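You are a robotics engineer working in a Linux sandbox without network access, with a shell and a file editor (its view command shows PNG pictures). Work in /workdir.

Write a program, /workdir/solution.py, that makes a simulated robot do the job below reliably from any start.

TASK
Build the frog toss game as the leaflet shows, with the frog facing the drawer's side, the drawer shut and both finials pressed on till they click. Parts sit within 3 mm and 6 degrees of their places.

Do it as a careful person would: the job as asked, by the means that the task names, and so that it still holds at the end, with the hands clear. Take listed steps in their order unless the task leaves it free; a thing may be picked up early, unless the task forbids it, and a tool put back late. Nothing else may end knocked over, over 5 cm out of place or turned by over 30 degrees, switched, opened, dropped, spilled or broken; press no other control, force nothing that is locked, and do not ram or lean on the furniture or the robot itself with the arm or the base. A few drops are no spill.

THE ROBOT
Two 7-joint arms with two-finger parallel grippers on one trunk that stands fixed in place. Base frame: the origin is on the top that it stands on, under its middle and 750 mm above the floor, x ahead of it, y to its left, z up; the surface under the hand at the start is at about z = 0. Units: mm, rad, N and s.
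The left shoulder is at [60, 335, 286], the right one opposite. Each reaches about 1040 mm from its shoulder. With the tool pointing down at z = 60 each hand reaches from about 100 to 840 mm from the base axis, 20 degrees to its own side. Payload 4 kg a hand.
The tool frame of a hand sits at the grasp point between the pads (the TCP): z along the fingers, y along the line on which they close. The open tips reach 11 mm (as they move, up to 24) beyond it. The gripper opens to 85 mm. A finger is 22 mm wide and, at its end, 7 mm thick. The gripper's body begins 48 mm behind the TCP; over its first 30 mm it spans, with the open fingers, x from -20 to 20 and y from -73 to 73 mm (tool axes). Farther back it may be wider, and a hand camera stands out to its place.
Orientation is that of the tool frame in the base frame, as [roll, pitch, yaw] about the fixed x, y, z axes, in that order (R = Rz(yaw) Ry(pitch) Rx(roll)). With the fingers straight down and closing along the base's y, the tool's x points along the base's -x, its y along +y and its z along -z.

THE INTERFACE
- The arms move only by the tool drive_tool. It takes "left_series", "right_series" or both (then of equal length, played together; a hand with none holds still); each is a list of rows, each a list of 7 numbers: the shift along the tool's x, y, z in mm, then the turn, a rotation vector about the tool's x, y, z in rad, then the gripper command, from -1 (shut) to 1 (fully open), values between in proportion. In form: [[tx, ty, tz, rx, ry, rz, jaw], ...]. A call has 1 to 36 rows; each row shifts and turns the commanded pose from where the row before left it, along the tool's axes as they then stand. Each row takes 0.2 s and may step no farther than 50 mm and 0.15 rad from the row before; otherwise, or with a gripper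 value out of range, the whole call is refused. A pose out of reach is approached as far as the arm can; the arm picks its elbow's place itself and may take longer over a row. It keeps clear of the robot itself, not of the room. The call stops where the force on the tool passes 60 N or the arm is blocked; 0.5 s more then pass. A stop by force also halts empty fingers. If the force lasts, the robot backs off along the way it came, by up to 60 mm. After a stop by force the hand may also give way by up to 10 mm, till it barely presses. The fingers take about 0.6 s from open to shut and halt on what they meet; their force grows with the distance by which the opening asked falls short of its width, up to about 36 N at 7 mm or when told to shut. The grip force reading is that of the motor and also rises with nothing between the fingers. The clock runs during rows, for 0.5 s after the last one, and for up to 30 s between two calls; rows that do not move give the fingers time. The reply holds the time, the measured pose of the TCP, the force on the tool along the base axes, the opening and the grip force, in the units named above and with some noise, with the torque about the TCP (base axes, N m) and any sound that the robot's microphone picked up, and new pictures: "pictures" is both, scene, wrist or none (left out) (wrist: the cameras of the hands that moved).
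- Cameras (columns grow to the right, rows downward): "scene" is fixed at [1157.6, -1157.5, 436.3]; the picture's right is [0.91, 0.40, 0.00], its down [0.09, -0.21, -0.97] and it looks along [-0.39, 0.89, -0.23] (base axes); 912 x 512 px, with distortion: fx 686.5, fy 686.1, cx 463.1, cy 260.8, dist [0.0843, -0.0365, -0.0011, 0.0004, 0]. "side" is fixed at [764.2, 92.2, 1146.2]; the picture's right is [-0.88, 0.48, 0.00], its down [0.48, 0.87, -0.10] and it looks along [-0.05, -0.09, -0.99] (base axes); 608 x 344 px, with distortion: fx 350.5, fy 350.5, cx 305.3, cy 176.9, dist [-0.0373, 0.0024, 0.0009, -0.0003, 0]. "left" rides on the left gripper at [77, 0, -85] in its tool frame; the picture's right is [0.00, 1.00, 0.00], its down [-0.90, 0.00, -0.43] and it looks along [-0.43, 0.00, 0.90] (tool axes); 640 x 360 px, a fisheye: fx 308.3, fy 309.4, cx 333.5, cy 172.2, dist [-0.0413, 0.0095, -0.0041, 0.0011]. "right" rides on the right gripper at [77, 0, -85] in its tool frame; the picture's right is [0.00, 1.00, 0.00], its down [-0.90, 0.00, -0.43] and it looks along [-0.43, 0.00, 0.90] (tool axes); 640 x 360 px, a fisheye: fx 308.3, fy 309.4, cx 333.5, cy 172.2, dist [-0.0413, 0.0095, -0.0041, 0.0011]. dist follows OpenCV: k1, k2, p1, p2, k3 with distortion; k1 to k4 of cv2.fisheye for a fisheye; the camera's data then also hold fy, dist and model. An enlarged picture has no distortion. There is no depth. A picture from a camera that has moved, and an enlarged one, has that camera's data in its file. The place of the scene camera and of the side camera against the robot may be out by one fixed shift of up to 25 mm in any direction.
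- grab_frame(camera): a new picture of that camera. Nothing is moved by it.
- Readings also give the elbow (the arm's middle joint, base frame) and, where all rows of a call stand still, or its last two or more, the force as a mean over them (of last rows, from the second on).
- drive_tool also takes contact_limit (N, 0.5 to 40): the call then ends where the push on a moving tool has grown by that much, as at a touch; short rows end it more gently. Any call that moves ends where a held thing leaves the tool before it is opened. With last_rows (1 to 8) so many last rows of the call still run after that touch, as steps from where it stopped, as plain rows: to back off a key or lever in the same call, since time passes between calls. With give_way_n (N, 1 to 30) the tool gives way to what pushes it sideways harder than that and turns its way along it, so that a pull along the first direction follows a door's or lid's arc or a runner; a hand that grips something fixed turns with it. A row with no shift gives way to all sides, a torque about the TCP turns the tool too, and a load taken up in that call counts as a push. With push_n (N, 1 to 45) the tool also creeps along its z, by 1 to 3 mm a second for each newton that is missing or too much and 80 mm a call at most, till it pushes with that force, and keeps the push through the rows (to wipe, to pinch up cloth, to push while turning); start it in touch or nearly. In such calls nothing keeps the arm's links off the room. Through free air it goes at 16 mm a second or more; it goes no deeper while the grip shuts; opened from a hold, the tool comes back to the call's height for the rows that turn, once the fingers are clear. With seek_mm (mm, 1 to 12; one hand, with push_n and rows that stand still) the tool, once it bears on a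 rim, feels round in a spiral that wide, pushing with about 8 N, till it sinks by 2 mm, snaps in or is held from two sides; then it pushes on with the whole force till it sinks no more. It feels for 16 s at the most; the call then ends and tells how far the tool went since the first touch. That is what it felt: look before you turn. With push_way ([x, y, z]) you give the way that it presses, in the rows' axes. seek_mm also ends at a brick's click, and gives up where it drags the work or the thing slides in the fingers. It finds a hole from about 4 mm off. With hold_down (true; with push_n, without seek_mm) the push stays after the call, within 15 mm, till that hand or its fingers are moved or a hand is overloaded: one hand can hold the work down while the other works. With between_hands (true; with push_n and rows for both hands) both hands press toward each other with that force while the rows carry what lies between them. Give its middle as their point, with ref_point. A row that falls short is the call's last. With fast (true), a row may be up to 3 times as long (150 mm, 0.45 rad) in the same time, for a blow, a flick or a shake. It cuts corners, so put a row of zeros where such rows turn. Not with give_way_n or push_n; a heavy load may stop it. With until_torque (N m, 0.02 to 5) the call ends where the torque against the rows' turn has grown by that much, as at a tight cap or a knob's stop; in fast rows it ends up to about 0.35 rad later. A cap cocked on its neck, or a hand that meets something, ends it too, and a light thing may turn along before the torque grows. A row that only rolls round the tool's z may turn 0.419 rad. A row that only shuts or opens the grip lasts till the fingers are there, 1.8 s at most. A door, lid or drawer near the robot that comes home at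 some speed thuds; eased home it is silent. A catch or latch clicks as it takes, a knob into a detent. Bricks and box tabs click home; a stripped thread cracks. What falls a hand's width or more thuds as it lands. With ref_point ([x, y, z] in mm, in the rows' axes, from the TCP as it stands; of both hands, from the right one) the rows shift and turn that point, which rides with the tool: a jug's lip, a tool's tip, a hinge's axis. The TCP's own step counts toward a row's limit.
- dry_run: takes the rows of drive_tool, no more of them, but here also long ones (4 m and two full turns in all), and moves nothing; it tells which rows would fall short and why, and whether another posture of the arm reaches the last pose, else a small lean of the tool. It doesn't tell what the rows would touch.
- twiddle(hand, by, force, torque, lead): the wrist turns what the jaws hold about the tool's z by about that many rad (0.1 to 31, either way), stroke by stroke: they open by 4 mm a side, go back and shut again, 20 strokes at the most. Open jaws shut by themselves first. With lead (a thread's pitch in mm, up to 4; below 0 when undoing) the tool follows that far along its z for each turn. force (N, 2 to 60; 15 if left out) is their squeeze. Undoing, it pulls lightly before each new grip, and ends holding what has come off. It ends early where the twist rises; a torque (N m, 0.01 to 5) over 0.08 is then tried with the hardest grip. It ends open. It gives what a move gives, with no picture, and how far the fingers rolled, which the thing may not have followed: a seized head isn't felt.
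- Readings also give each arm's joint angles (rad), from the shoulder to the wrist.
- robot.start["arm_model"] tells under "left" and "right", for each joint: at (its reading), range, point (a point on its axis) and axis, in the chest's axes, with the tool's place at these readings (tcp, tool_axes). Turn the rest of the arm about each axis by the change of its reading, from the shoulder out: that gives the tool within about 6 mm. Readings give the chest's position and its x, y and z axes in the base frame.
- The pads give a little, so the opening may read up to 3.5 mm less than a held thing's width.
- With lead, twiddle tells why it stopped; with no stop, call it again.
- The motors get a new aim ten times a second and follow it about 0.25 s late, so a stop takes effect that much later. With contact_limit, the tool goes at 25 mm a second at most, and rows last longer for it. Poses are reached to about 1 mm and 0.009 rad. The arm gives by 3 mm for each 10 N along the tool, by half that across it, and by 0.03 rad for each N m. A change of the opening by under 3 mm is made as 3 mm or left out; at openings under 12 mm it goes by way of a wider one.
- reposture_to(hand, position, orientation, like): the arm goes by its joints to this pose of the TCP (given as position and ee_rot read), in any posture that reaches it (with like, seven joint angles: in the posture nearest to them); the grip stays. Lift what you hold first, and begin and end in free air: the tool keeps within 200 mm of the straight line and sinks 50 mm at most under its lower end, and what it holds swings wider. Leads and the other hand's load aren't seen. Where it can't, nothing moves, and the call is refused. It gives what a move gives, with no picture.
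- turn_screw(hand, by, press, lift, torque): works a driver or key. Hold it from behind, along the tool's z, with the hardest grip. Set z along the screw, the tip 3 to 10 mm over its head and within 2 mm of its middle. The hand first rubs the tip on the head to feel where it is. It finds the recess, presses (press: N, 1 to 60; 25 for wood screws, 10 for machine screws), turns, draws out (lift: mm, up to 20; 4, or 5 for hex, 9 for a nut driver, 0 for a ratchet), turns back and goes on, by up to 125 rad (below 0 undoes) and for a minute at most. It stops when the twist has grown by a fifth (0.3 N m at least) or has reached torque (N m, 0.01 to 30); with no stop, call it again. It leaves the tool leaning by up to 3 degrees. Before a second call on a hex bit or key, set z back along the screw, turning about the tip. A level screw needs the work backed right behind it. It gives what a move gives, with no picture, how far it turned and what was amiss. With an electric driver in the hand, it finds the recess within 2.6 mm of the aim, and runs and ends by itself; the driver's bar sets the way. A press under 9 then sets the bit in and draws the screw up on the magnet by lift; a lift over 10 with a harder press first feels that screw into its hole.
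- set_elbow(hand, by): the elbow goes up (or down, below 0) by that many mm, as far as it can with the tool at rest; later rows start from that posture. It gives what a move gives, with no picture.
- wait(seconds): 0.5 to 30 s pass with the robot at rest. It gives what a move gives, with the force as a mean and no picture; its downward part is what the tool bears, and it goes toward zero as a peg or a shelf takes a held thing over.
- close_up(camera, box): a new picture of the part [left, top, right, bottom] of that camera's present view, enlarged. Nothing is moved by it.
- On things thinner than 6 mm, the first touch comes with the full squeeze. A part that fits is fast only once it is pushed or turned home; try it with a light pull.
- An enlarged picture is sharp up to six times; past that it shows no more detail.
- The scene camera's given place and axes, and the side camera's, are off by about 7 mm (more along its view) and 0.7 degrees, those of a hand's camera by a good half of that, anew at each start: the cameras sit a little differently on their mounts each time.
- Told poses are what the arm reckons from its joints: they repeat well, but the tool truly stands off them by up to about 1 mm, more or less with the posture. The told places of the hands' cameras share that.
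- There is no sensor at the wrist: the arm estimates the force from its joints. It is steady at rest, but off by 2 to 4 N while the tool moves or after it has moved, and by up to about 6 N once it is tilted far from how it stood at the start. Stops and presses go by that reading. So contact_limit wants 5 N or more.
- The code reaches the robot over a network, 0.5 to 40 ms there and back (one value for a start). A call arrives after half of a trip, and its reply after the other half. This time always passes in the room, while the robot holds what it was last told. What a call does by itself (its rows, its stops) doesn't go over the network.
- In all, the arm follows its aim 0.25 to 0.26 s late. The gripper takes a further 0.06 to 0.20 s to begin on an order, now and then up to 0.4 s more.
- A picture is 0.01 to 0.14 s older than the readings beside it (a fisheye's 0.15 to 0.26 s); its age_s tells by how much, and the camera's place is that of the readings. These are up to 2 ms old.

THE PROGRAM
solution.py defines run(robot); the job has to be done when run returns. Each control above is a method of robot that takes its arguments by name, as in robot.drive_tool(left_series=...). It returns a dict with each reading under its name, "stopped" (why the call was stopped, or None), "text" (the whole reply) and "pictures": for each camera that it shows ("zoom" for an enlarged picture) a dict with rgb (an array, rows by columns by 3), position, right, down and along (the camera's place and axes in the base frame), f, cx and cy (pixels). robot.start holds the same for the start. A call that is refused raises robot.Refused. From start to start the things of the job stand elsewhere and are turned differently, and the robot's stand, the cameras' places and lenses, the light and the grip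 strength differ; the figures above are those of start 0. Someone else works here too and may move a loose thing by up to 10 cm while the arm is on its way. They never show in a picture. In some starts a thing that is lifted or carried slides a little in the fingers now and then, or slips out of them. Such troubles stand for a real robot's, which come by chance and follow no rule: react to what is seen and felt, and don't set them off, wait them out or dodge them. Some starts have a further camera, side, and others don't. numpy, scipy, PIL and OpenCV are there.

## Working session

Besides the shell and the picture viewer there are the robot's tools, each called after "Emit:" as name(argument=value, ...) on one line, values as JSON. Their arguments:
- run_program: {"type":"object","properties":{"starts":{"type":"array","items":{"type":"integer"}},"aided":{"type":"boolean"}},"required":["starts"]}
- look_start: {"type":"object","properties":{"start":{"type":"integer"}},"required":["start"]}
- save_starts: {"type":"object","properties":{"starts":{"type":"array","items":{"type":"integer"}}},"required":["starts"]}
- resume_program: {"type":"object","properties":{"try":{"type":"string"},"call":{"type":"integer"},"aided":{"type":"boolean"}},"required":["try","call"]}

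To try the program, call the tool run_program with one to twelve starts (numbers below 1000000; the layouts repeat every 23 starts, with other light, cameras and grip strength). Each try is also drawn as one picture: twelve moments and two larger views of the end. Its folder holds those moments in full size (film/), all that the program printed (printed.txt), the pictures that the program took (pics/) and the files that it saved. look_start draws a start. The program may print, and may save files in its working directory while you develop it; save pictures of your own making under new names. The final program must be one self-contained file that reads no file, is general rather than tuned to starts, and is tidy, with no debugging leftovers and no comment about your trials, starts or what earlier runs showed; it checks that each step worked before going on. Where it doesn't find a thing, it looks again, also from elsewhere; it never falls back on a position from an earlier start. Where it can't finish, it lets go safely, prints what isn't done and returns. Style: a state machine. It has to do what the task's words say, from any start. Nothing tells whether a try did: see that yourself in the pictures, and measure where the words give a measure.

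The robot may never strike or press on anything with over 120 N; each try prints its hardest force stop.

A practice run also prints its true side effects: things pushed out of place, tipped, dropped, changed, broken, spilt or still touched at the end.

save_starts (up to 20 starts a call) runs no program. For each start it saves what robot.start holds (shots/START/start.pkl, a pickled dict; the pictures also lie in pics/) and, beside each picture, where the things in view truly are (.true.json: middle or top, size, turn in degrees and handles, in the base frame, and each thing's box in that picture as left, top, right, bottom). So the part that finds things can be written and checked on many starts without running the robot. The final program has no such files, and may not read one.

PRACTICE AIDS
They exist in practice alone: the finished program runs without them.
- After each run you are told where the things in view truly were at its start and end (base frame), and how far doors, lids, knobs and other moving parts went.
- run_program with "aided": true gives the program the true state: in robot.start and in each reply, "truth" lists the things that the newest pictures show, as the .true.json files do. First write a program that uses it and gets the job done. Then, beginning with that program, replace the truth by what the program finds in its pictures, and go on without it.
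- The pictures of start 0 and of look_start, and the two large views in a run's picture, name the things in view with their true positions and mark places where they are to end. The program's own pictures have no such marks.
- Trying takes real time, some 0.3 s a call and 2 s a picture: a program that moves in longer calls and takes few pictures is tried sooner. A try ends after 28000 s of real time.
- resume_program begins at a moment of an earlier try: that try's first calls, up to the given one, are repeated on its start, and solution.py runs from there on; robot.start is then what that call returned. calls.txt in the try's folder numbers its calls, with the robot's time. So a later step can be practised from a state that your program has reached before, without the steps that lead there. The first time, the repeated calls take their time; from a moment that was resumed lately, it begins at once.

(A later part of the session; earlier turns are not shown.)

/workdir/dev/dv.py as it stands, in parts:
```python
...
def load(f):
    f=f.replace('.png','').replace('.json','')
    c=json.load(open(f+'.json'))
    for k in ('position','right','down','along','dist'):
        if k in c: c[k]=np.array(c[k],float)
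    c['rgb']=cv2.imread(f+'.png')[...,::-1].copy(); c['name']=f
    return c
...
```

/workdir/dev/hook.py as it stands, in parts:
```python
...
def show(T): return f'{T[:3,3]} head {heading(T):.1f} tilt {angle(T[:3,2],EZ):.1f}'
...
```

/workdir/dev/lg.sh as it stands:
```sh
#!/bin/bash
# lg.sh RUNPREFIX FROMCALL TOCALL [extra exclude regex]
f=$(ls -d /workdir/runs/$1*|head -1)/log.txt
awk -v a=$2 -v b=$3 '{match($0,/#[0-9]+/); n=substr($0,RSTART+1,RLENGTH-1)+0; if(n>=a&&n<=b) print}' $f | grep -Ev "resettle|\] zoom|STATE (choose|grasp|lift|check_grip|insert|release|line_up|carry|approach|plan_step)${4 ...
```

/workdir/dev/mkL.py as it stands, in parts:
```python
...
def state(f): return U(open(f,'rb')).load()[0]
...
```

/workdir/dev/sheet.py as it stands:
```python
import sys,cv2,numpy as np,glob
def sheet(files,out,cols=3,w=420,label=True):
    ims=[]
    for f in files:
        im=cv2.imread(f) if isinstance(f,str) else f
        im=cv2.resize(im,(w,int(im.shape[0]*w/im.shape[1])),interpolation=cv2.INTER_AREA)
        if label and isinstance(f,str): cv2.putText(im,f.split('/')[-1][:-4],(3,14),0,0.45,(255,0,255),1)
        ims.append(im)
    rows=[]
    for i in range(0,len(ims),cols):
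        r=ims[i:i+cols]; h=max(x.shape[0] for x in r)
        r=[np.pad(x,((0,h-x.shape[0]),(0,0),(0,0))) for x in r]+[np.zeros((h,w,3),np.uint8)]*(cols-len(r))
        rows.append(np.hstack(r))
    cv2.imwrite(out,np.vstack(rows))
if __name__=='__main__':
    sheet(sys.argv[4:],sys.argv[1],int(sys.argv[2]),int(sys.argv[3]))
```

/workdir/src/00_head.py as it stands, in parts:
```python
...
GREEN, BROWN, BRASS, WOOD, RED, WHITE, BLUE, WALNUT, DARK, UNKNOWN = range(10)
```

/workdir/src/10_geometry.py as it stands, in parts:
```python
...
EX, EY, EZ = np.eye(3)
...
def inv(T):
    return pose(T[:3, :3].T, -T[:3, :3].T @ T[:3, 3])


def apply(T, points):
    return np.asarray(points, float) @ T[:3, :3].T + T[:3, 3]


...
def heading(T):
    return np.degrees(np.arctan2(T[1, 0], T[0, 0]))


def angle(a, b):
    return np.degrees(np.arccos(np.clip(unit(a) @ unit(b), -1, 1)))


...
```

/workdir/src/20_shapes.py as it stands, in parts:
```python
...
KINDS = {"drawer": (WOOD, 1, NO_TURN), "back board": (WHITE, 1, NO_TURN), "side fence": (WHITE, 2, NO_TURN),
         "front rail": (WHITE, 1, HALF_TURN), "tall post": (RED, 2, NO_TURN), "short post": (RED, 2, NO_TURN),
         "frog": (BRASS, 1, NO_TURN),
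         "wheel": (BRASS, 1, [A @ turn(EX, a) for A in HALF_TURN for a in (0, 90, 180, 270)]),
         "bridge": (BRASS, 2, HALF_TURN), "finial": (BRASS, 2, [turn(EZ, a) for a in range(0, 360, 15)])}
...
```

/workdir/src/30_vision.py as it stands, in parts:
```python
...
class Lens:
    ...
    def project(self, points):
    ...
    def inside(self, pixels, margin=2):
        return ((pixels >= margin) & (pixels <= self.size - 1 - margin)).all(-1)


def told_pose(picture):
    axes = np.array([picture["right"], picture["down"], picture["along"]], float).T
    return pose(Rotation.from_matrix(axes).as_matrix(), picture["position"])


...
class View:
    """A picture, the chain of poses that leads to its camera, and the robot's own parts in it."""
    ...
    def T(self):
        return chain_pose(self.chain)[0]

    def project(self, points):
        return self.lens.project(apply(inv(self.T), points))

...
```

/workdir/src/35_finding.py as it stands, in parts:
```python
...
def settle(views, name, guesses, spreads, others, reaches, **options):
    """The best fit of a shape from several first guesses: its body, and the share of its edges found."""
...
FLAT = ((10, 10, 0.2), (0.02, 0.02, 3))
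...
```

View /workdir/view/a.png

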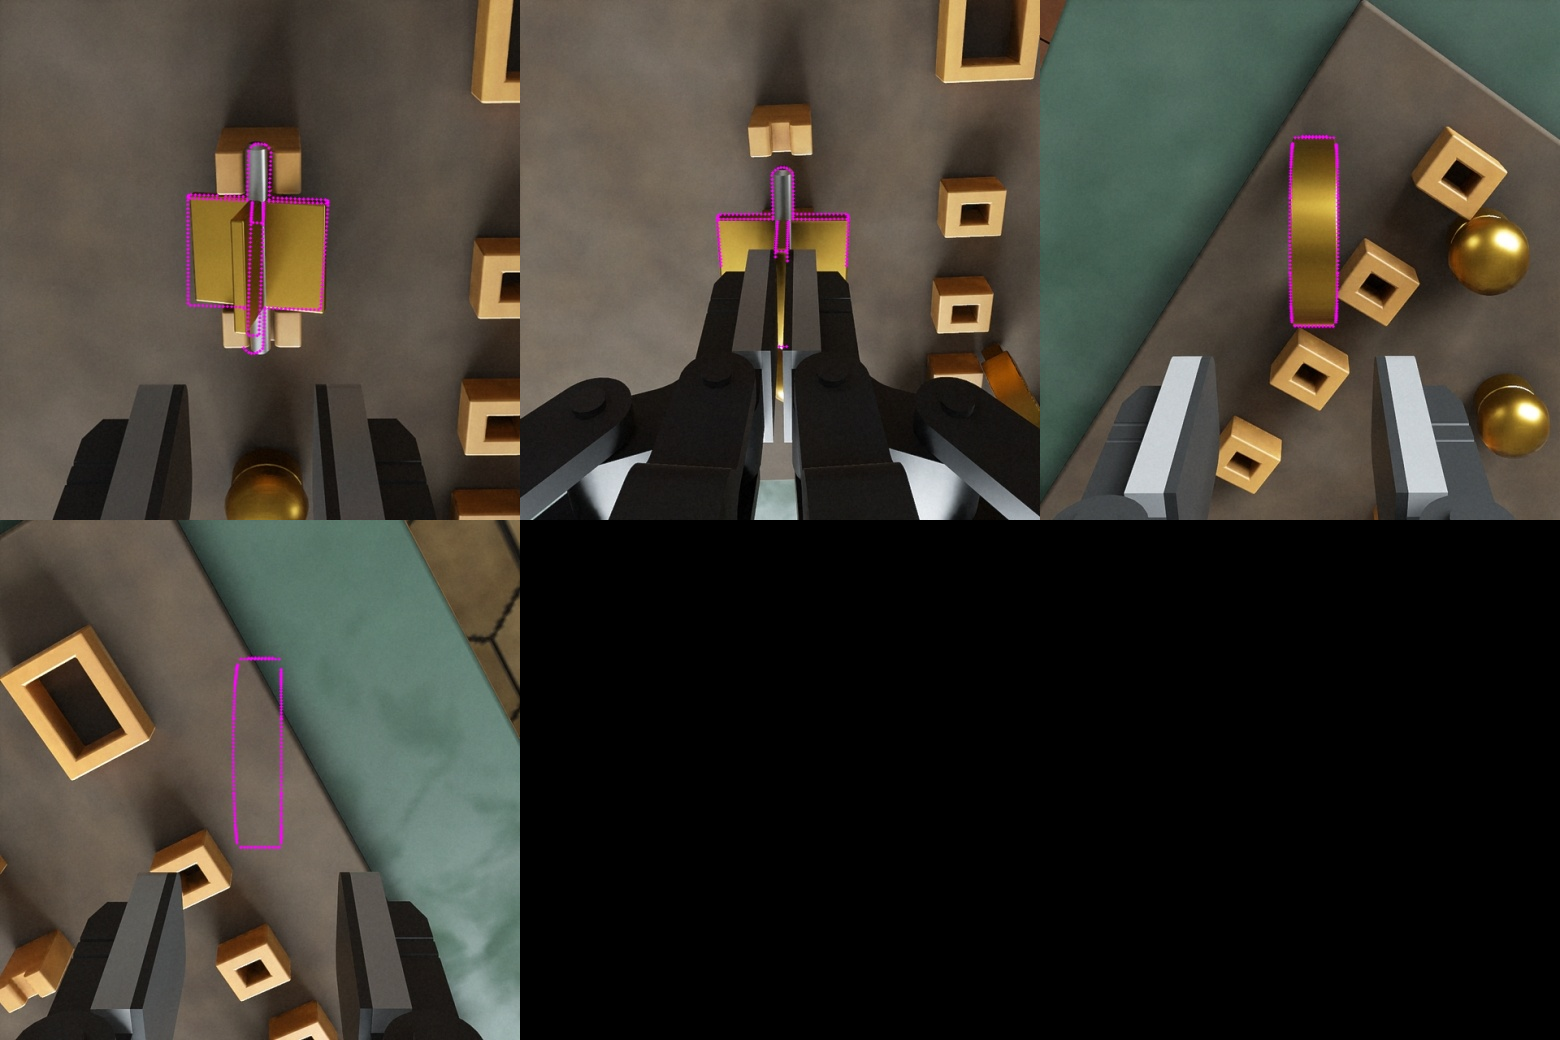

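View /workdir/runs/023_start10/film.png

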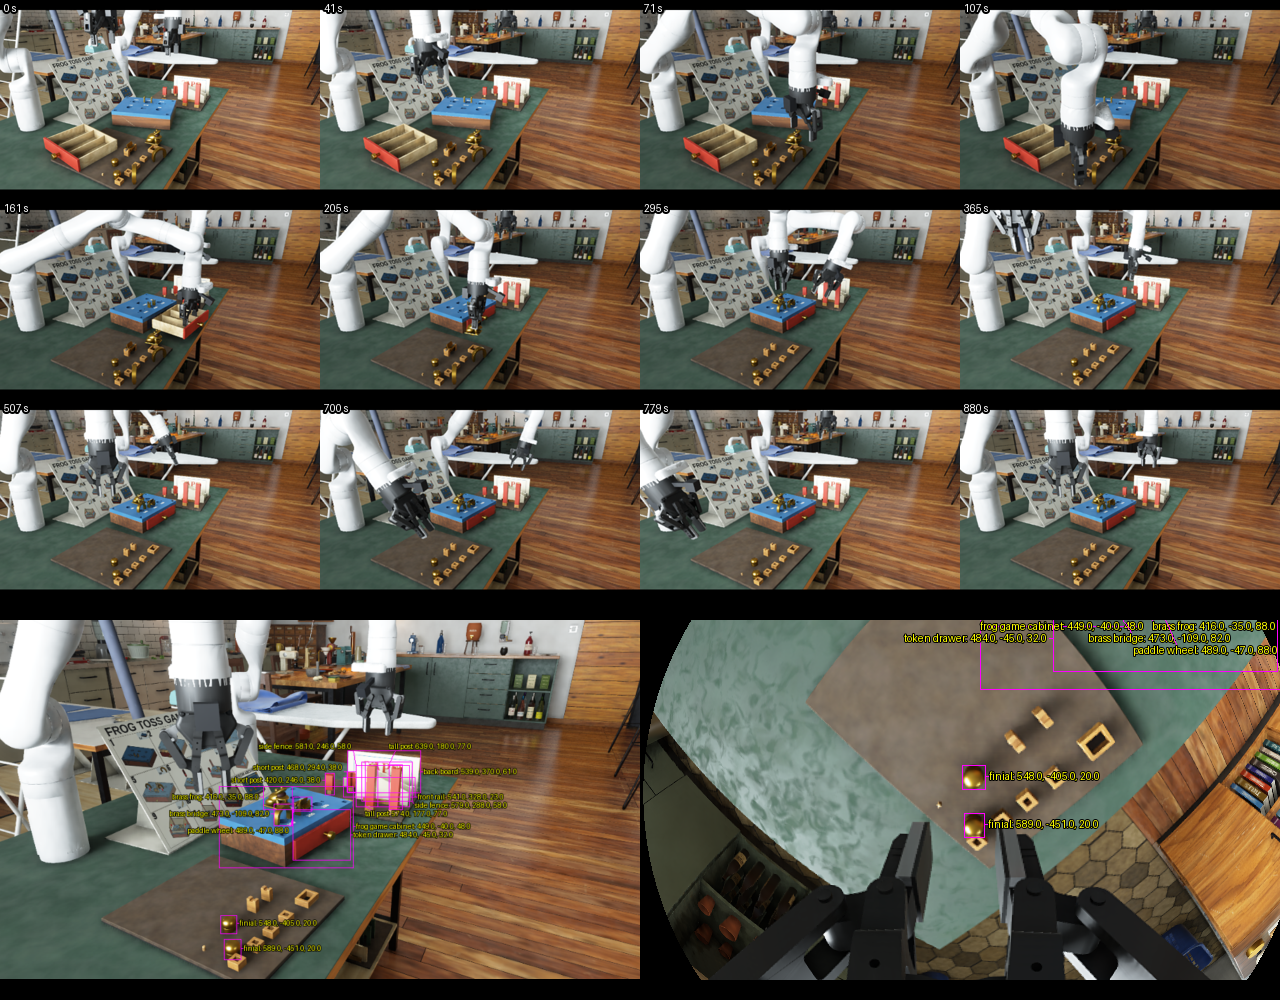

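```bash
cd /workdir; cat dev/dv.py dev/mkL.py; ls runs/023_start10/pics | sed -n 1,400p | grep -v json | tr '\n' ' ' | cut -c1-1500; ls runs/023_start10/states | tr '\n' ' '
```

```text
import sys,glob,json,os,time,pickle,re
sys.path.insert(0,'/workdir/dev')
import numpy as np, cv2
np.set_printoptions(precision=2,suppress=True,linewidth=170)
def log(*a): print('   LOG',*a)
for _f in sorted(glob.glob('/workdir/src/*.py')):
    exec(compile(open(_f).read(),_f,'exec'),globals())
from sheet import sheet
def load(f):
    f=f.replace('.png','').replace('.json','')
    c=json.load(open(f+'.json'))
    for k in ('position','right','down','along','dist'):
        if k in c: c[k]=np.array(c[k],float)
    c['rgb']=cv2.imread(f+'.png')[...,::-1].copy(); c['name']=f
    return c
def last(): return sorted(glob.glob('/workdir/runs/*'))[-1]
def run_dir(n): return glob.glob(f'/workdir/runs/{n:03d}_*')[0]
def draw(view,bodies,others=(),scale=1,col=(255,0,255),crop=None,size=None):
    im=view.rgb[...,::-1].copy(); o=np.zeros(2); 
    if crop is not None:
        uv=view.project(np.vstack([b.vertices for b in bodies])); lo=uv.min(0); hi=uv.max(0); c=(lo+hi)/2; r=(hi-lo).max()/2*crop
        o=c-r; scale=size/(2*r)
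        im=cv2.warpAffine(im,np.array([[scale,0,-o[0]*scale],[0,scale,-o[1]*scale]]),(size,size))
    elif scale!=1: im=cv2.warpAffine(im,np.array([[scale,0,0],[0,scale,0.]]),(int(im.shape[1]*scale),int(im.shape[0]*scale)))
    for b in bodies:
        e=Edges(view,b,[b.T],list(bodies)+list(others),1.0,most=900)
        if not e.count: continue
        for p in (view.project(apply(b.T,e.marks))-o)*scale: cv2.circle(im,(int(round(p[0]*4)),int(round(p[1]*4))),4,col,-1,cv2.LINE_AA,2)
    return im
def hand_views(run,nums,mount,wobble=(0.5,0.08)):
    """views of zoom pictures of one hand; pictures from the same place share a wobble joint"""
    vs=[];js=[];prev=None
    for n in nums:
        fs=glob.glob(f'{run_dir(run)}/pics/{n:03d}_*.png')
        if not fs: continue
        c=load(fs[0]); T=told_pose(c)
        if prev is None or apart(prev,T)[0]>5: js.append(Joint(np.eye(4),*wobble))
        prev=T; v=View(c,[T,js[-1],mount]); v.name=n; vs.append(v)
    return vs,js
def fit_dims(views,targets,joints,dims,free,others=(),reaches=(3,2,1,1),prior=2.0,**opt):
    """targets: (builder(dims)->Shape, chain)"""
    d0=dict(dims)
    for reach in reaches:
      for tol in (0.6*reach,0.3*reach):
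        bodies=[Body(b(dims),chain_pose(ch)[0]) for b,ch in targets]
        es=[];owner=[]
        for v in views:
            for k,(b,ch) in enumerate(targets):
                e=Edges(v,bodies[k],ch,bodies+list(others),reach,**opt)
                if e.count: es.append(e); owner.append(k)
        dV=[[(b({**dims,f:dims[f]+0.01}).vertices-bodies[k].shape.vertices)/0.01 for f in free] for k,(b,ch) in enumerate(targets)]
        tot=np.zeros(len(free))
        dM=[]
        for e,k in zip(es,owner):
            s=bodies[k].shape; en=s.ends[e.index]; sh=s.share[e.index]
            dM.append(np.array([d[en[:,0]]*(1-sh)+d[en[:,1]]*sh for d in dV[k]]).reshape(len(free),e.count,3))
        for it in range(3):
            J,off=normal_equations(es,joints,tol)
            D=[]
            for e,m in zip(es,dM):
                pts,ac,o,w=e.measure(tol); R=chain_pose(e.chain)[0][:3,:3]
                sc=np.sqrt(w)/(np.hypot(0.5*tol+0.1,0.7*e.pixel)*np.sqrt(1+e.count/60))
                D.append(((m@R.T)*ac).sum(-1).T*sc[:,None])
            D=np.vstack(D+[np.zeros((6*len(joints),len(free)))])
            A=np.block([[J,D],[np.zeros((len(free),J.shape[1])),np.eye(len(free))/prior]])
            r=np.r_[off,[(dims[f]-d0[f])/prior for f in free]]
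            H=A.T@A; st=np.linalg.solve(H,-A.T@r)
            for k,j in enumerate(joints): j.adjust(st[6*k:6*k+6])
            sd=st[6*len(joints):]
            for f,x in zip(free,sd): dims[f]+=x
            for e,m in zip(es,dM): e.marks=e.marks+np.tensordot(sd,m,1)
    sig=np.sqrt(np.diag(np.linalg.inv(H)))[6*len(joints):]
    print(' '.join(f'{f}={dims[f]:.2f}({s:.2f})' for f,s in zip(free,sig)))
    w=np.concatenate([e.measure(0.3)[3] for e in es]); o=np.concatenate([e.measure(0.3)[2] for e in es])
    print('found',w.mean().round(2),'rms',np.sqrt((w*o*o).sum()/w.sum()).round(3))
    return [Body(b(dims),chain_pose(ch)[0]) for b,ch in targets]
def show(T): return f'{T[:3,3]} rot {np.degrees(rotvec(T))} head {heading(T):.2f} tilt {angle(T[:3,2],EZ):.2f}'
def off(j): o=j.offset; return np.r_[o[:3],np.degrees(o[3:])]
def shots(run):
    d=pickle.load(open(run+'/shots.pkl','rb'))
    for s in d['shots']: s[4]['rgb']=cv2.imdecode(s[4]['rgb'],1)
    return d
RUNS={int(r.split('start')[1]):r for r in sorted(glob.glob('/workdir/runs/016_*')+glob.glob('/workdir/runs/017_*'))}
RUNS=dict(sorted(RUNS.items()))
class FakeArm(Arm):
    def __init__(s,name,camera):
        s.name=name; s.side=1 if name=='left' else -1; s.camera=camera; s.mount=Joint(np.eye(4),4.0,0.5); s.load=None; s.width=85
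def make_views(d,use_tcp=False):
    arms={n:FakeArm(n,c) for n,c in d['camera'].items()}; vs=[]
    for tag,n,T,w,p in d['shots']:
        a=arms[n]; a.width=w; a.T=T; v=a.view(p); v.tag=tag
        if use_tcp: v.chain[0]=T
        vs.append(v)
    return arms,vs
def truth_pose(t,dx=0,dy=0,z=0,dyaw=0): return shift(*t['centre'][:2],z)@turn(EZ,t['yaw']+dyaw)@shift(dx,dy)

KIND={'frog game cabinet':'cabinet','token drawer':'drawer','brass frog':'frog','paddle wheel':'wheel','brass bridge':'bridge'}
def true_bodies(truth,loose=True):
    B=[]; first=True
    for t in truth:
        k=KIND.get(t['name'],t['name']); S=SHAPES[k]
        if t['tilt']>2 and k!='wheel': continue
        R=turn(EZ,t['yaw']+180*(k=='side fence'))@turn(EX,15 if k=='wheel' else 0)
        T=shift(*t['centre'])@R@shift(*-S.middle)
        if k=='cabinet': T[2,3]=0
        if loose or k not in('frog','bridge','finial','short post'): B.append(Body(S,T,k))
        if k=='wheel': B.append(Body(SHAPES['brass tray'],truth_pose(t),'brass tray'))
        if k=='tall post' and first: first=False; B.append(Body(SHAPES['wood tray'],truth_pose(t,dyaw=-90),'wood tray'))
    return B
def calibrated(r):
    d=shots(r); arms,vs=make_views(d); B=true_bodies(d['truth']); sv=[v for v in vs if v.tag in('survey',) or v.tag.startswith('cab')]
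    ms=[a.mount for a in arms.values()]; c=B[0]; C=Joint(c.T,(8,8,.3),(.02,.02,3))
    fit(sv,[(c,[C])],[C]+ms,B,reaches=(10,6,3)); fit(sv,[(c,[C])],[C]+ms+[v.wobble for v in sv],B,reaches=(2,))
    return d,arms,vs,B

def world(st,verbose=False):
    d=shots(RUNS[st]); arms,vs=make_views(d); sv=[v for v in vs if v.tag=='survey']
    c,s=find_cabinet(sv); S=[s]
    bd=[Backdrop(v,[c]) for v in sv]; tb=find_table(top_view(bd,GREEN,0)); B=[tb,c]
    dr,s=find_drawer(sv,bd,B); B.append(dr); S.append(s)
    bd=[Backdrop(v,B[1:]) for v in sv]; g=bare_table(bd,tb)
    for n in('brass tray','wood tray'):
        t,s=find_tray(sv,bd,n,g,B); B.append(t); S.append(s)
    bd=[Backdrop(v,B[1:]) for v in sv]; l,s=find_leaflet(sv,bd,bare_table(bd,tb),B); B.insert(3,l); S.append(s)
    H=[Body(SHAPES[k],t.T@T,k) for t in B[-2:] for k,T in HOLDERS[t.name] if k not in SMALL_PARTS]
    js=[Joint(b.T,*FLAT) for b in (c,B[-2],B[-1])]
    tg=[(c,[js[0]]),(B[-2],[js[1]]),(B[-1],[js[2]])]+[(h,[js[2],inv(js[2].T)@h.T]) for h in H[1:]]
    S+=fit(sv+[v for v in vs if v.tag.startswith('cab')],tg,js+[a.mount for a in arms.values()]+[v.wobble for v in sv],B+H,(3,2),most=100)
    for h in H:
        b,s=settle(sv,h.name,[h.T],(1.5,2),[x for x in B+H if x is not h],(3,2)); h.T=b.T; S.append(s)
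    if verbose: print(st,np.array(S))
    return d,arms,vs,sv,B+H
def cached_world(st):
    f=f'/workdir/view/w{st}.pkl'
    if not os.path.exists(f):
        d,arms,vs,sv,B=world(st,True); pickle.dump(([(b.name,b.T,b.shape.high) for b in B],{n:a.mount.T for n,a in arms.items()}),open(f,'wb'))
    L,M=pickle.load(open(f,'rb')); d=shots(RUNS[st]); arms,vs=make_views(d)
    for n in M: arms[n].mount.T=M[n]
    B=[Body(SHAPES[n] if n!='table' else Shape([box(h[0],h[1],(-20,0),GREEN)],1e3),T,n) for n,T,h in L]
    return d,arms,vs,[v for v in vs if v.tag=='survey'],B
"""saves the world after the first survey of runs as view/L{layout}.pkl"""
from dv import *
import dv
class U(pickle.Unpickler):
    def persistent_load(s,p): return None if p[0]=='robot' else SHAPES[p[1]] if p[0]=='shape' else dv.__dict__[p[1]]
def state(f): return U(open(f,'rb')).load()[0]
if __name__=='__main__':
  for st in RUNS:
    f=f'/workdir/view/L{st}.pkl'
    if not os.path.exists(f):
        L=pickle.load(open(f'/workdir/view/w{st}.pkl','rb'))[0]+[(n,T,None) for n,T in pickle.load(open(f'/workdir/view/p{st}.pkl','rb'))]; pickle.dump(L,open(f,'wb'))
  for r in sorted(glob.glob('/workdir/runs/*')):
    fs=sorted(glob.glob(r+'/states/*_choose.pkl')); st=int(r.split('start')[1])%23; f=f'/workdir/view/L{st}.pkl'
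    if not fs or (os.path.exists(f) and len(pickle.load(open(f,'rb')))==20): continue
    try: s=state(fs[0]).scene
    except Exception as e: print(r,e); continue
    if s.built: continue
    L=[(b.name,b.T,b.shape.high) for b in [s.table]+s.things]; print(r,len(L)); pickle.dump(L,open(f,'wb'))
000_left.png 000_right.png 000_scene.png 000_side.png 003_left.png 003_right.png 005_left.png 005_right.png 006_left.png 006_right.png 008_left.png 008_right.png 009_left.png 009_right.png 014_zoom.png 018_zoom.png 024_zoom.png 027_zoom.png 032_zoom.png 035_zoom.png 039_zoom.png 049_zoom.png 053_zoom.png 056_zoom.png 060_zoom.png 063_zoom.png 067_zoom.png 070_zoom.png 073_zoom.png 077_zoom.png 080_zoom.png 084_zoom.png 087_zoom.png 091_zoom.png 094_zoom.png 098_zoom.png 101_zoom.png 118_zoom.png 121_zoom.png 125_zoom.png 131_zoom.png 138_zoom.png 139_zoom.png 141_zoom.png 142_zoom.png 147_zoom.png 148_zoom.png 152_zoom.png 153_zoom.png 165_zoom.png 168_zoom.png 174_zoom.png 179_zoom.png 180_zoom.png 182_zoom.png 183_zoom.png 188_zoom.png 189_zoom.png 193_zoom.png 194_zoom.png 197_zoom.png 203_zoom.png 212_zoom.png 213_zoom.png 215_zoom.png 216_zoom.png 220_zoom.png 221_zoom.png 225_zoom.png 226_zoom.png 230_zoom.png 235_zoom.png 244_zoom.png 245_zoom.png 247_zoom.png 248_zoom.png 252_zoom.png 253_zoom.png 258_zoom.png 259_zoom.png 262_zoom.png 265_zoom.png 268_zoom.png 271_zoom.png 274_right.png 278_right.png 281_right.png 284_right.png 287_right.png 290_right.png 293_right.png 296_right.png 300_right.png 303_right.png 308_left.png 308_right.png 309_left.png 309_right.png 310_left.png 310_right.png 312_left.png 312_right.png 313_left.png 313_right.png 316_zoom.png 320_zoom.png 325_zoom.png 330_zoom.png 334_zoom.png 338_zoom.png 342_zoom.png 346_zoom.png 350_zoom.png 353_zoom.
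0082_choose.pkl 0085_grasp.pkl 0102_choose.pkl 0105_grasp.pkl 0110_carry.pkl 0115_line_up.pkl 0130_choose.pkl 0140_choose.pkl 0143_grasp.pkl 0148_carry.pkl 0152_line_up.pkl 0167_choose.pkl 0170_grasp.pkl 0175_carry.pkl 0182_line_up.pkl 0197_choose.pkl 0200_grasp.pkl 0205_carry.pkl 0212_line_up.pkl 0227_choose.pkl 0254_choose.pkl 0499_choose.pkl 0685_choose.pkl 
```

```bash
cd /workdir; cat src/35_finding.py
```

```text
# --------------------------------------------------------------------------------------
# Finding things: the large ones in views from above, the small ones as lumps of their colour
# --------------------------------------------------------------------------------------

CELL = 6.0
CHART = np.stack(np.meshgrid(np.arange(-60, 1000, CELL), np.arange(-780, 780, CELL), indexing="ij"), -1)
GOOD_FIT = 0.72


class Backdrop:
    """What one view shows of the known bodies, worked out on a coarse grid of its pixels."""

    def __init__(self, view, bodies):
        self.view, self.T = view, view.T
        self.stride = 4 if view.lens.model == "fisheye" else 6
        pixels = np.stack(np.meshgrid(*[np.arange(0.0, n + self.stride, self.stride) for n in view.lens.size]), -1)
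        rays = view.lens.rays(pixels).reshape(-1, 3) @ self.T[:3, :3].T
        depth, _, colour, _ = cast(self.T[:3, 3], rays, bodies + view.robot_parts)
        depth, self.colour = depth.reshape(pixels.shape[:2]), colour.reshape(pixels.shape[:2])
        self.depth = np.minimum(ndimage.maximum_filter(depth, 2) + 1, ndimage.minimum_filter(depth, 3) + 15)

    def evidence(self, points, colour, lenient=False):
        """For each point: whether the view shows it, how well it matches the colour (if lenient, it or
        what is right beside it), and whether what lies behind it might look the same."""
        local = apply(inv(self.T), points)
        pixels = self.view.lens.project(local)
        seen = self.view.lens.inside(pixels)
        pixels = np.where(seen[:, None], pixels, 0)
        cell, pixel = tuple(np.rint(pixels / self.stride).astype(int).T[::-1]), np.rint(pixels).astype(int)
        seen &= np.linalg.norm(local, axis=1) < self.depth[cell]
        doubtful = ndimage.binary_dilation(CONFUSABLE[colour][self.colour], np.ones((3, 3)))[cell]
        match = matches(self.view.smooth, colour)
        if lenient:
            match = cv2.dilate(match, np.ones((2 * self.stride - 5,) * 2, np.uint8))
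        return seen, match[pixel[:, 1], pixel[:, 0]], doubtful


def top_view(backdrops, colour, z, unseen=0.0):
    """A chart of how well the level z matches the colour, as a mean over the views."""
    points = np.c_[CHART.reshape(-1, 2), np.full(CHART[..., 0].size, z)]
    total, count = 0.3 * unseen, 0.3
    for backdrop in backdrops:
        seen, match, _ = backdrop.evidence(points, colour)
        total, count = total + seen * ramp(match, 0.4, 0.9), count + seen
    return (total / count).reshape(CHART.shape[:2]).astype(np.float32)


def chart_places(layers, count, turns=range(0, 360, 4)):
    """The best poses of a pattern. A layer is a chart and rectangles (x, y, weight), the later over the earlier."""
    reach = int(max(np.abs(corners(x, y, 0)).max() for _, patches in layers for x, y, _ in patches) * 1.42 / CELL) + 1
    offsets = np.stack(np.meshgrid(*[np.arange(-reach, reach + 1) * CELL] * 2, indexing="ij"), -1)
    scores = np.zeros((len(turns),) + CHART.shape[:2], np.float32)
    for k, degrees in enumerate(turns):
        local = offsets @ turn(EZ, degrees)[:2, :2]
        for chart, patches in layers:
            kernel, free = np.zeros(local.shape[:2], np.float32), True
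            for x, y, weight in patches[::-1]:
                low, high = corners(x, y, 0)[[0, -1], :2]
                inside = ((local >= low) & (local <= high)).all(-1) & free
                kernel[inside], free = weight / max(inside.sum(), 1), free & ~inside
            scores[k] += cv2.filter2D(chart, -1, kernel, borderType=cv2.BORDER_CONSTANT)
    places = []
    for _ in range(count):
        k, i, j = np.unravel_index(scores.argmax(), scores.shape)
        places.append(shift(*CHART[i, j]) @ turn(EZ, turns[k]))
        alike = np.abs((np.array(turns) - turns[k] + 180) % 360 - 180) < 25
        scores[alike, max(i - 7, 0):i + 8, max(j - 7, 0):j + 8] = -9
    return places


def loose(T, pivot, spread_mm, spread_degrees):
    """A chain for the pose T that may shift along the outer frame's axes and turn about the pivot."""
    return [Joint(shift(*pivot), spread_mm, spread_degrees), moved(T, -np.asarray(pivot))]


def settle(views, name, guesses, spreads, others, reaches, **options):
    """The best fit of a shape from several first guesses: its body, and the share of its edges found."""
    results = []
    for T in guesses:
        body = Body(SHAPES[name], T, name)
        chain = loose(T, body.middle, *spreads)
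        share = fit(views, [(body, chain)], chain[:1], others, reaches, **options)[0]
        results.append((body, share))
    return max(results, key=lambda result: result[1])


FLAT = ((10, 10, 0.2), (0.02, 0.02, 3))


def find_cabinet(views):
    """The cabinet. Matching it in all the views also tells how the cameras sit on their mounts."""
    blue = top_view([Backdrop(view, []) for view in views], BLUE, DECK)
    T = chart_places([(blue, [(150, 115, -1), (130, 95, 1)])], 1, range(0, 180, 3))[0]
    mounts = list({view.arm.mount for view in views})
    for _ in range(2):
        joint = Joint(T, *FLAT)
        fit(views, [(Body(SHAPES["cabinet"], T), [joint])], [joint] + mounts, [], (10, 7, 5, 3))
        cabinet, share = settle(views, "cabinet", [joint.T @ flip for flip in HALF_TURN], FLAT, [], (3, 2))
        T = cabinet.T
    return cabinet, share


def find_table(green):
    """The table's top: the rectangle round the largest green region of a chart."""
    labels, _ = ndimage.label(ndimage.binary_opening(green > 0.3, iterations=2))
    region = labels == np.bincount(labels[labels > 0]).argmax()
    (x, y), (length, width), degrees = cv2.minAreaRect(CHART[region].astype(np.float32))
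    return Body(Shape([box(length / 2, width / 2, (-20, 0), GREEN)], 1e3), shift(x, y) @ turn(EZ, degrees), "table")


def within(table, points, margin):
    """Whether points lie over the table, at least this far from its edge."""
    return (np.abs((points[..., :2] - table.T[:2, 3]) @ table.T[:2, :2]) < table.shape.high[:2] - margin).all(-1)


def bare_table(backdrops, table):
    """A chart that is low where something covers the table."""
    return np.where(within(table, CHART, 6), ramp(top_view(backdrops, GREEN, 0, 0.15), 0, 0.4), np.float32(0.7))


def find_leaflet(views, backdrops, green, others):
    white = top_view(backdrops, WHITE, 0)
    places = chart_places([(green, [(240, (-30, 80), 1), (210, (0, 150), -1)]), (white, [(240, (-30, 80), -1), (210, (0, 150), 1.5)])], 3)
    return settle(views, "leaflet", places, FLAT, others, (20, 14, 8, 4), outline_only=True)


def find_drawer(views, backdrops, others):
    red, wood = top_view(backdrops, RED, 35), top_view(backdrops, WOOD, 12) + top_view(backdrops, WHITE, 12) / 2
    places = chart_places([(red, [(130, (-30, 30), -0.7), (105, (-12, 4), 1.5)]),
                           (np.minimum(wood, 0.7), [(130, (-40, 180), -1), (100, (0, 150), 1)])], 2)
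    return settle(views, "drawer", [moved(T, 6 * EZ) for T in places], ((10, 10, 4), (0.5, 0.5, 3)), others, (12, 7, 3))


def find_tray(views, backdrops, name, green, others):
    """A tray, by its outline and its holders."""
    shape = SHAPES[name]
    x, y = zip(shape.solids[0].low[:2], shape.solids[0].high[:2])
    rim = [np.add(ends, (-24, 24)) for ends in (x, y)]
    holders = [(*zip(s.low[:2], s.high[:2]), 0.1) for s in shape.solids if s.colour == WOOD and s.radius > 14][:6]
    layers = [(top_view(backdrops, BROWN, TRAY, 0.4), [(*rim, -1), (x, y, 1)]), (green, [(*rim, 0.7), (x, y, -1.5)]),
              (top_view(backdrops, WOOD, 20), holders)]
    places = chart_places(layers, 4, range(0, 360, 3))
    return settle(views, name, places, FLAT, others, (10, 6, 3), most=120)


def coloured_space(backdrops, points, colour, bodies, trust):
    """For points in space: how well the views agree that something of this colour is there (0 to 1).
    A match in front of something that looks alike counts only by the share trust."""
    alive, support, objection = np.arange(len(points)), np.zeros(len(points)), np.zeros(len(points))
    for backdrop in backdrops:
        seen, match, doubtful = backdrop.evidence(points[alive], colour, trust > 0)
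        weight = seen * (1.0 if backdrop.view.lens.model == "fisheye" else 3.0)
        support[alive] += weight * np.where(doubtful, trust * match, ramp(match, 0.3, 1))
        objection[alive] += weight * ramp(match, 0.45, 0.1)
        alive = alive[objection[alive] < 2.5]
    alive = alive[gaps(spheres_at(points[alive]), bodies, 2, table=False) > 0.5]
    score = np.zeros(len(points))
    score[alive] = support[alive] / (support[alive] + 3 * objection[alive] + 0.6)
    return score


def lattice(low, high, spacing):
    return np.stack(np.meshgrid(*[np.arange(a, b, spacing) for a, b in zip(low, high)], indexing="ij"), -1)


class Lump:
    """Something of one colour whose kind and pose aren't known yet."""

    def __init__(self, points, colour):
        self.points, self.colour, self.views, self.sights = points, colour, [], []
        self.middle = (points.min(0) + points.max(0)) / 2
        self.size = np.linalg.norm(np.ptp(points, axis=0)) + 6
        low, high = points.min(0) - 4, points.max(0) + 4
        self.body = Body(Shape([box(*zip(low * [1, 1, 0], high), UNKNOWN)], 1e3), np.eye(4), "lump")


def find_lumps(backdrops, colour, bodies, table, low, high, spacing=4.0):
    """Lumps of a colour over the table within a box, the largest first."""
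    points = lattice(low, high, spacing)
    over = within(table, points, -10)
    filled = np.zeros(over.shape, bool)
    filled[over] = coloured_space(backdrops, points[over], colour, bodies, 0.0) > 0.6
    labels, _ = ndimage.label(ndimage.binary_dilation(filled), np.ones((3, 3, 3)))
    groups = [points[where][filled[where] & (labels[where] == k + 1)] for k, where in enumerate(ndimage.find_objects(labels))]
    groups.sort(key=len, reverse=True)
    return [Lump(group, colour) for group in groups if len(group) * spacing ** 3 > 900]


def even_turns(count):
    """Rotations spread evenly over all there are."""
    s = np.arange(count) + 0.5
    r, q, a, b = np.sqrt(s / count), np.sqrt(1 - s / count), 2 * np.pi * s / 2 ** 0.5, 2 * np.pi * s / 1.533751168755
    return Rotation.from_quat(np.c_[r * np.sin(a), r * np.cos(a), q * np.sin(b), q * np.cos(b)]).as_matrix()


def scattered(points, count, apart_by=0.0):
    """Some of the points, each as far as can be from those before it."""
    chosen, distance = [0], np.linalg.norm(points - points[0], axis=1)
    while len(chosen) < count and distance.max() > apart_by:
        chosen.append(distance.argmax())
        distance = np.minimum(distance, np.linalg.norm(points - points[chosen[-1]], axis=1))
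    return points[chosen]


@functools.lru_cache(maxsize=None)
def skin(name):
    """Points on the part's surface where it has its main colour."""
    shape = SHAPES[name]
    painted = Shape([s for s in shape.solids if s.colour == KINDS[name][0]], 2.0).marks
    return scattered(painted[shape.clearance(painted) > -0.3], 60)


def misfit(name, A, B):
    """How far two poses of a part are apart (mm, degrees), given that some turns don't change it."""
    middle = shift(*SHAPES[name].middle)
    return min((apart(A @ middle, B @ S @ middle) for S in KINDS[name][2]), key=lambda d: d[1])


def lookalikes(name, T):
    """The poses in which a part has much the same outline as in this one."""
    if "post" in name:
        flip = shift(z=SHAPES[name].solids[0].high[2]) @ turn(EX, 180)
        return [T @ F @ turn(EZ, a) for F in (np.eye(4), flip) for a in (0, 90, 180, 270)]
    return [T]


class Hull:
    """The space round a lump that its colour may fill, as far as the views can tell."""

    def __init__(self, lump, views, bodies):
        self.spacing = max(1.6, lump.size / 70)
        self.low = np.maximum(lump.points.min(0) - 22, (-1e4, -1e4, -3))
        points = lattice(self.low, lump.points.max(0) + 22, self.spacing)
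        backdrops = [Backdrop(view, bodies) for view in views]
        score = coloured_space(backdrops, points.reshape(-1, 3), lump.colour, bodies, 0.35)
        self.filled = score.reshape(points.shape[:3]) > 0.45
        self.filled |= ndimage.binary_closing(self.filled, iterations=2)
        distance = ndimage.distance_transform_edt(~self.filled) * self.spacing
        self.distance = ndimage.gaussian_filter(distance, 0.8)
        self.slope = np.stack(np.gradient(self.distance, self.spacing), -1)
        self.seeds = scattered(np.vstack([lump.points.mean(0), lump.points]), 12, 17)

    def poses(self, name, count):
        """The poses in which the part fits in best."""
        points = skin(name)
        centre, turns = points.mean(0), even_turns(max(900 // len(KINDS[name][2]), 80))
        R, p = np.tile(turns, (len(self.seeds), 1, 1)), np.repeat(self.seeds, len(turns), axis=0)
        for keep in (1e5, 1e5, 2500, 2500, 1200, 600, 600, 400, 400, 400, 400, 400):
            arms = (points - centre) @ R.transpose(0, 2, 1)
            exact = (arms + p[:, None] - self.low) / self.spacing
            cell = np.clip(np.rint(exact), 0, np.array(self.filled.shape) - 1).astype(int)
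            index = tuple(np.moveaxis(cell, -1, 0))
            slope = self.slope[index]
            out = np.maximum(self.distance[index] + (slope * (exact - cell)).sum(-1) * self.spacing, 0)
            best = np.argsort((out ** 2).mean(1))[:int(keep)]
            R, p, out, J = R[best], p[best], out[best], np.concatenate([slope[best], np.cross(arms[best], slope[best])], -1)
            damping = np.diag([0.5] * 3 + [0.5 * SHAPES[name].radius ** 2] * 3)
            step = np.linalg.solve(J.transpose(0, 2, 1) @ J + damping, -J.transpose(0, 2, 1) @ out[..., None])[..., 0]
            R, p = Rotation.from_rotvec(step[:, 3:]).as_matrix() @ R, p + step[:, :3]
        costs, looks = np.sqrt((out ** 2).mean(1)), []
        for k in np.flatnonzero(costs < min(1.5 * costs[0] + 0.5, 2.5)):
            look = (points - centre) @ R[k].T + p[k]
            if all(SHAPES[name].clearance(apply(inv(other), look)).max() > 0.16 * SHAPES[name].radius for other in looks):
                looks += lookalikes(name, pose(R[k], p[k] - R[k] @ centre))
            if len(looks) >= count:
                break
        return looks


def recognise(views, name, guesses, bodies):
    """The best fit of a part among several poses that are right to within a few mm."""
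    trials = [settle(views, name, [T], (4, 15), bodies, (3.5, 2), most=90) for T in guesses]
    trials.sort(key=lambda trial: -trial[1])
    body, share = settle(views, name, [body.T for body, _ in trials[:3]], (3, 10), bodies, (2, 1.2, 1))
    outside = apply(body.T, skin(name)[skin(name)[:, 2] >= 0])
    return body, share * np.mean(gaps(spheres_at(outside), bodies, 1) > -2.5)
```

```bash
cd /workdir/dev; cat > t10.py <<'E'
from mkL import *
r='/workdir/runs/023_start10'
b=state(r+'/states/0082_choose.pkl'); s=b.scene
tray=s.fixtures[0]; print(show(tray.T))
for p in s.loose:
    if KINDS[p.name][0]==BRASS: print(p.name,apply(inv(tray.T),p.middle),angle(p.T[:3,2],EZ))
print('table',show(s.table.T),s.table.shape.high)
for f in sorted(glob.glob(r+'/pics/*_zoom.png'))[:80]:
    c=load(f); T=told_pose(c)
    arm=s.arms[1]
    v=View(c,[T,arm.mount])
    if np.linalg.norm(T[:2,3]-(570,-380))>250 or not v.lens.inside(v.project(apply(tray.T,np.array([[-50,-30,10.]])))[0],-200): continue
    t,sh=settle([v],'brass tray',[tray.T],FLAT,[x for x in s.scenery if x is not tray],(6,3,1.5))
    print(f[-12:],T[:3,3].round(),round(sh,2),apply(t.T,(-50,-30,0))-apply(tray.T,(-50,-30,0)),round(heading(t.T)-heading(tray.T),2))
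E
python3 t10.py; grep -n "" ../runs/023_start10/printed.txt | head; W=170 ./lg.sh 023_start10 100 150
```

```text
[ 555.77 -326.3     0.02] rot [ 0.01 -0.   86.07] head 86.07 tilt 0.01
wheel [ 0.82  0.37 30.38] 6.090063491361333
frog [ 89.45 -44.07  39.04] 6.813948397509115
bridge [  14.6  -107.68   31.92] 0.6594840795582438
bridge [-100.34  -92.75   31.73] 0.4598838718985064
finial [-121.74  -44.52   21.21] 0.2399397377044574
finial [-79.31   0.42  21.42] 0.5609391233588775
table [333. -51.   0.] rot [0. 0. 0.] head 0.00 tilt 0.00 [393. 651.   0.]
024_zoom.png [ 498. -254.  322.] 0.95 [-0.09 -0.21  0.  ] -0.12
049_zoom.png [ 514. -207.  310.] 0.86 [0.25 0.53 0.04] -0.0
053_zoom.png [ 730. -287.  226.] 0.84 [-0.49  0.62 -0.15] 0.08
060_zoom.png [ 680. -243.  252.] 0.86 [-0.11  0.39  0.11] -0.03
063_zoom.png [ 644. -450.  225.] 0.84 [-1.12  0.37 -0.15] 0.11
067_zoom.png [ 505. -260.  190.] 0.91 [-0.7   0.69 -0.04] 0.11
070_zoom.png [ 539. -347.  224.] 0.92 [-0.01  1.05  0.04] 0.07
073_zoom.png [ 742. -517.  224.] 0.9 [-0.17  1.01 -0.1 ] -0.15
077_zoom.png [ 726. -283.  189.] 0.9 [-0.06  1.33 -0.21] -0.22
080_zoom.png [ 720. -343.  266.] 0.94 [ 0.17  0.75 -0.06] -0.2
084_zoom.png [ 616. -579.  216.] 0.88 [-0.    2.01 -0.26] -0.13
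087_zoom.png [ 506. -301.  182.] 0.91 [-0.04  1.09 -0.08] -0.21
091_zoom.png [ 536. -327.  242.] 0.92 [-0.04  0.5   0.11] -0.08
094_zoom.png [ 522. -572.  179.] 0.87 [-0.07  0.82 -0.23] 0.11
098_zoom.png [ 711. -462.  180.] 0.9 [-0.26  0.94  0.2 ] 0.02
125_zoom.png [ 361. -499.  191.] 0.59 [ 0.39  0.84 -0.08] -0.02
131_zoom.png [ 362. -497.  162.] 0.37 [0.61 1.35 0.03] 0.01
168_zoom.png [ 687. -209.  217.] 0.72 [0.05 0.61 0.02] 0.01
174_zoom.png [ 689. -216.  186.] 0.59 [-0.44  0.6   0.04] 0.1
197_zoom.png [ 563. -251.  215.] 0.87 [ 0.23 -0.23  0.41] -0.26
203_zoom.png [ 564. -251.  185.] 0.6 [-2.1   0.32  0.22] -0.62
230_zoom.png [ 680. -498.  219.] 0.88 [-1.99  0.37  0.13] -0.56
235_zoom.png [ 677. -499.  189.] 0.57 [-1.89  0.61  0.06] -0.56
262_zoom.png [ 705. -256.  219.] 0.81 [-2.07 -0.6   0.21] -0.48
265_zoom.png [ 704. -251.  248.] 0.84 [-2.27  0.38  0.07] -0.5
268_zoom.png [ 750. -467.  187.] 0.91 [-2.38  0.61 -0.19] -0.53
271_zoom.png [ 533. -429.  187.] 0.85 [-2.37  0.75 -0.3 ] -0.53
1:bridge: the bridge isn't where it was
2:bridge: it wasn't found
3:bridge: it wasn't found
4:bridge: it wasn't found
[137.3 #102] cabinet now [449.98 -40.01 -0.08] head 80.4 tilt 0.0 [0.69 0.09]
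[137.3 #102] STATE make_room drawer
[137.3 #102] place [449.98 -40.01 0.] head 80.4 tilt 0.0 []
[137.3 #102] plan ('right', 'drawer', ([0, 28, 24]), (70), 85, 85, 'lean', 0, 0) 0.43 94 1
[142.9 #105] standoff drawer 0.82 [0.77 0.69 0.02] 0.4
[148.7 #108] grasp True 69.9 70 [0.3 0.68 -0.05] [0.1 2. -0.2]
[151.4 #110] grip drawer 1 [0.65 0.65 0.51 0.47] [0.65] [-0.72 -0.37 0.59 -0.46 -0.62 -0.22] wob [0. 0. 0.] aim [0.07 0.16 0.56]
[161.4 #115] watch [-0.37 -0.64 -0.67] [-0.17 -0.99 -0.01]
[161.4 #117] grip drawer 2 [0.79] [0.83 0.84] [-0.67 -0.16 0.37 0.08 -0.49 -0.01] wob [0.28 0.3 0.36] [-0.5 -0.95 -0.39] aim [-0.16 0.27 0.26]
[161.4 #117] line up [-16.34 2.48 -15.24] 0.88
[163.8 #120] grip drawer 2 [0.7 0.7 0.42 0.39] [0.79 0.84] [-0.72 -0.18 0.49 0.08 -0.51 -0.03] wob [0.2 0.52 0.69] [-0.38 -1.39 -0.63] aim [0. 0.33 -0.02]
[163.8 #120] line up [0.7 0.59 0.56] 0.32
[165.2 #121] entry [-0.32 0.01 0.42] [-1.1 0. -1.1]
[167.3 #122] entered [-0.19 -0.28 -0.78] [0.2 -1.6 -2.4]
[173.5 #123] inserted [-1.82 0.04 -0.98] [0.2 -0.1 -2.]
[173.5 #125] grip drawer 2 [0.75] [0.8 0.87] [-0.62 -0.3 0.15 0.06 -0.48 -0.07] wob [-0.17 0.21 -0.09] [0.42 -0.49 -0.29] aim [-0.84 -0.13 -0.98]
[173.5 #125] short -2.9 [0.09 2.9 0.07] 0.25
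[178.2 #130] check drawer 2 0.83 [0.62 -57.66 0.97] [57.76 0.23]
[178.2 #130] STATE shut_drawer drawer
[192.0 #137] shut [-1.08 0.38 0.28] [3.9 -0.9 0.1]
[194.2 #140] check drawer 1 0.91 [0.23 0.98 -0.07] [1.07 0.83]
[194.2 #140] plan ('right', 'frog', ([0., -12., 30.]), (34), 50, 50, 'lean', 7, 0) 0.06 688 1
[196.4 #143] standoff frog 0.87 [-0.89 0.34 -1.06] 0.7
[202.5 #146] grasp True 33.9 34 [0.19 -0.38 -0.73] [0.6 -0.6 0.3]
[205.2 #148] grip frog 1 [0.92] [0.92] [0.39 0.29 -0.51 0.34 0.07 1.26] wob [0. 0. 0.] aim [0.14 0.77 0.08]
```

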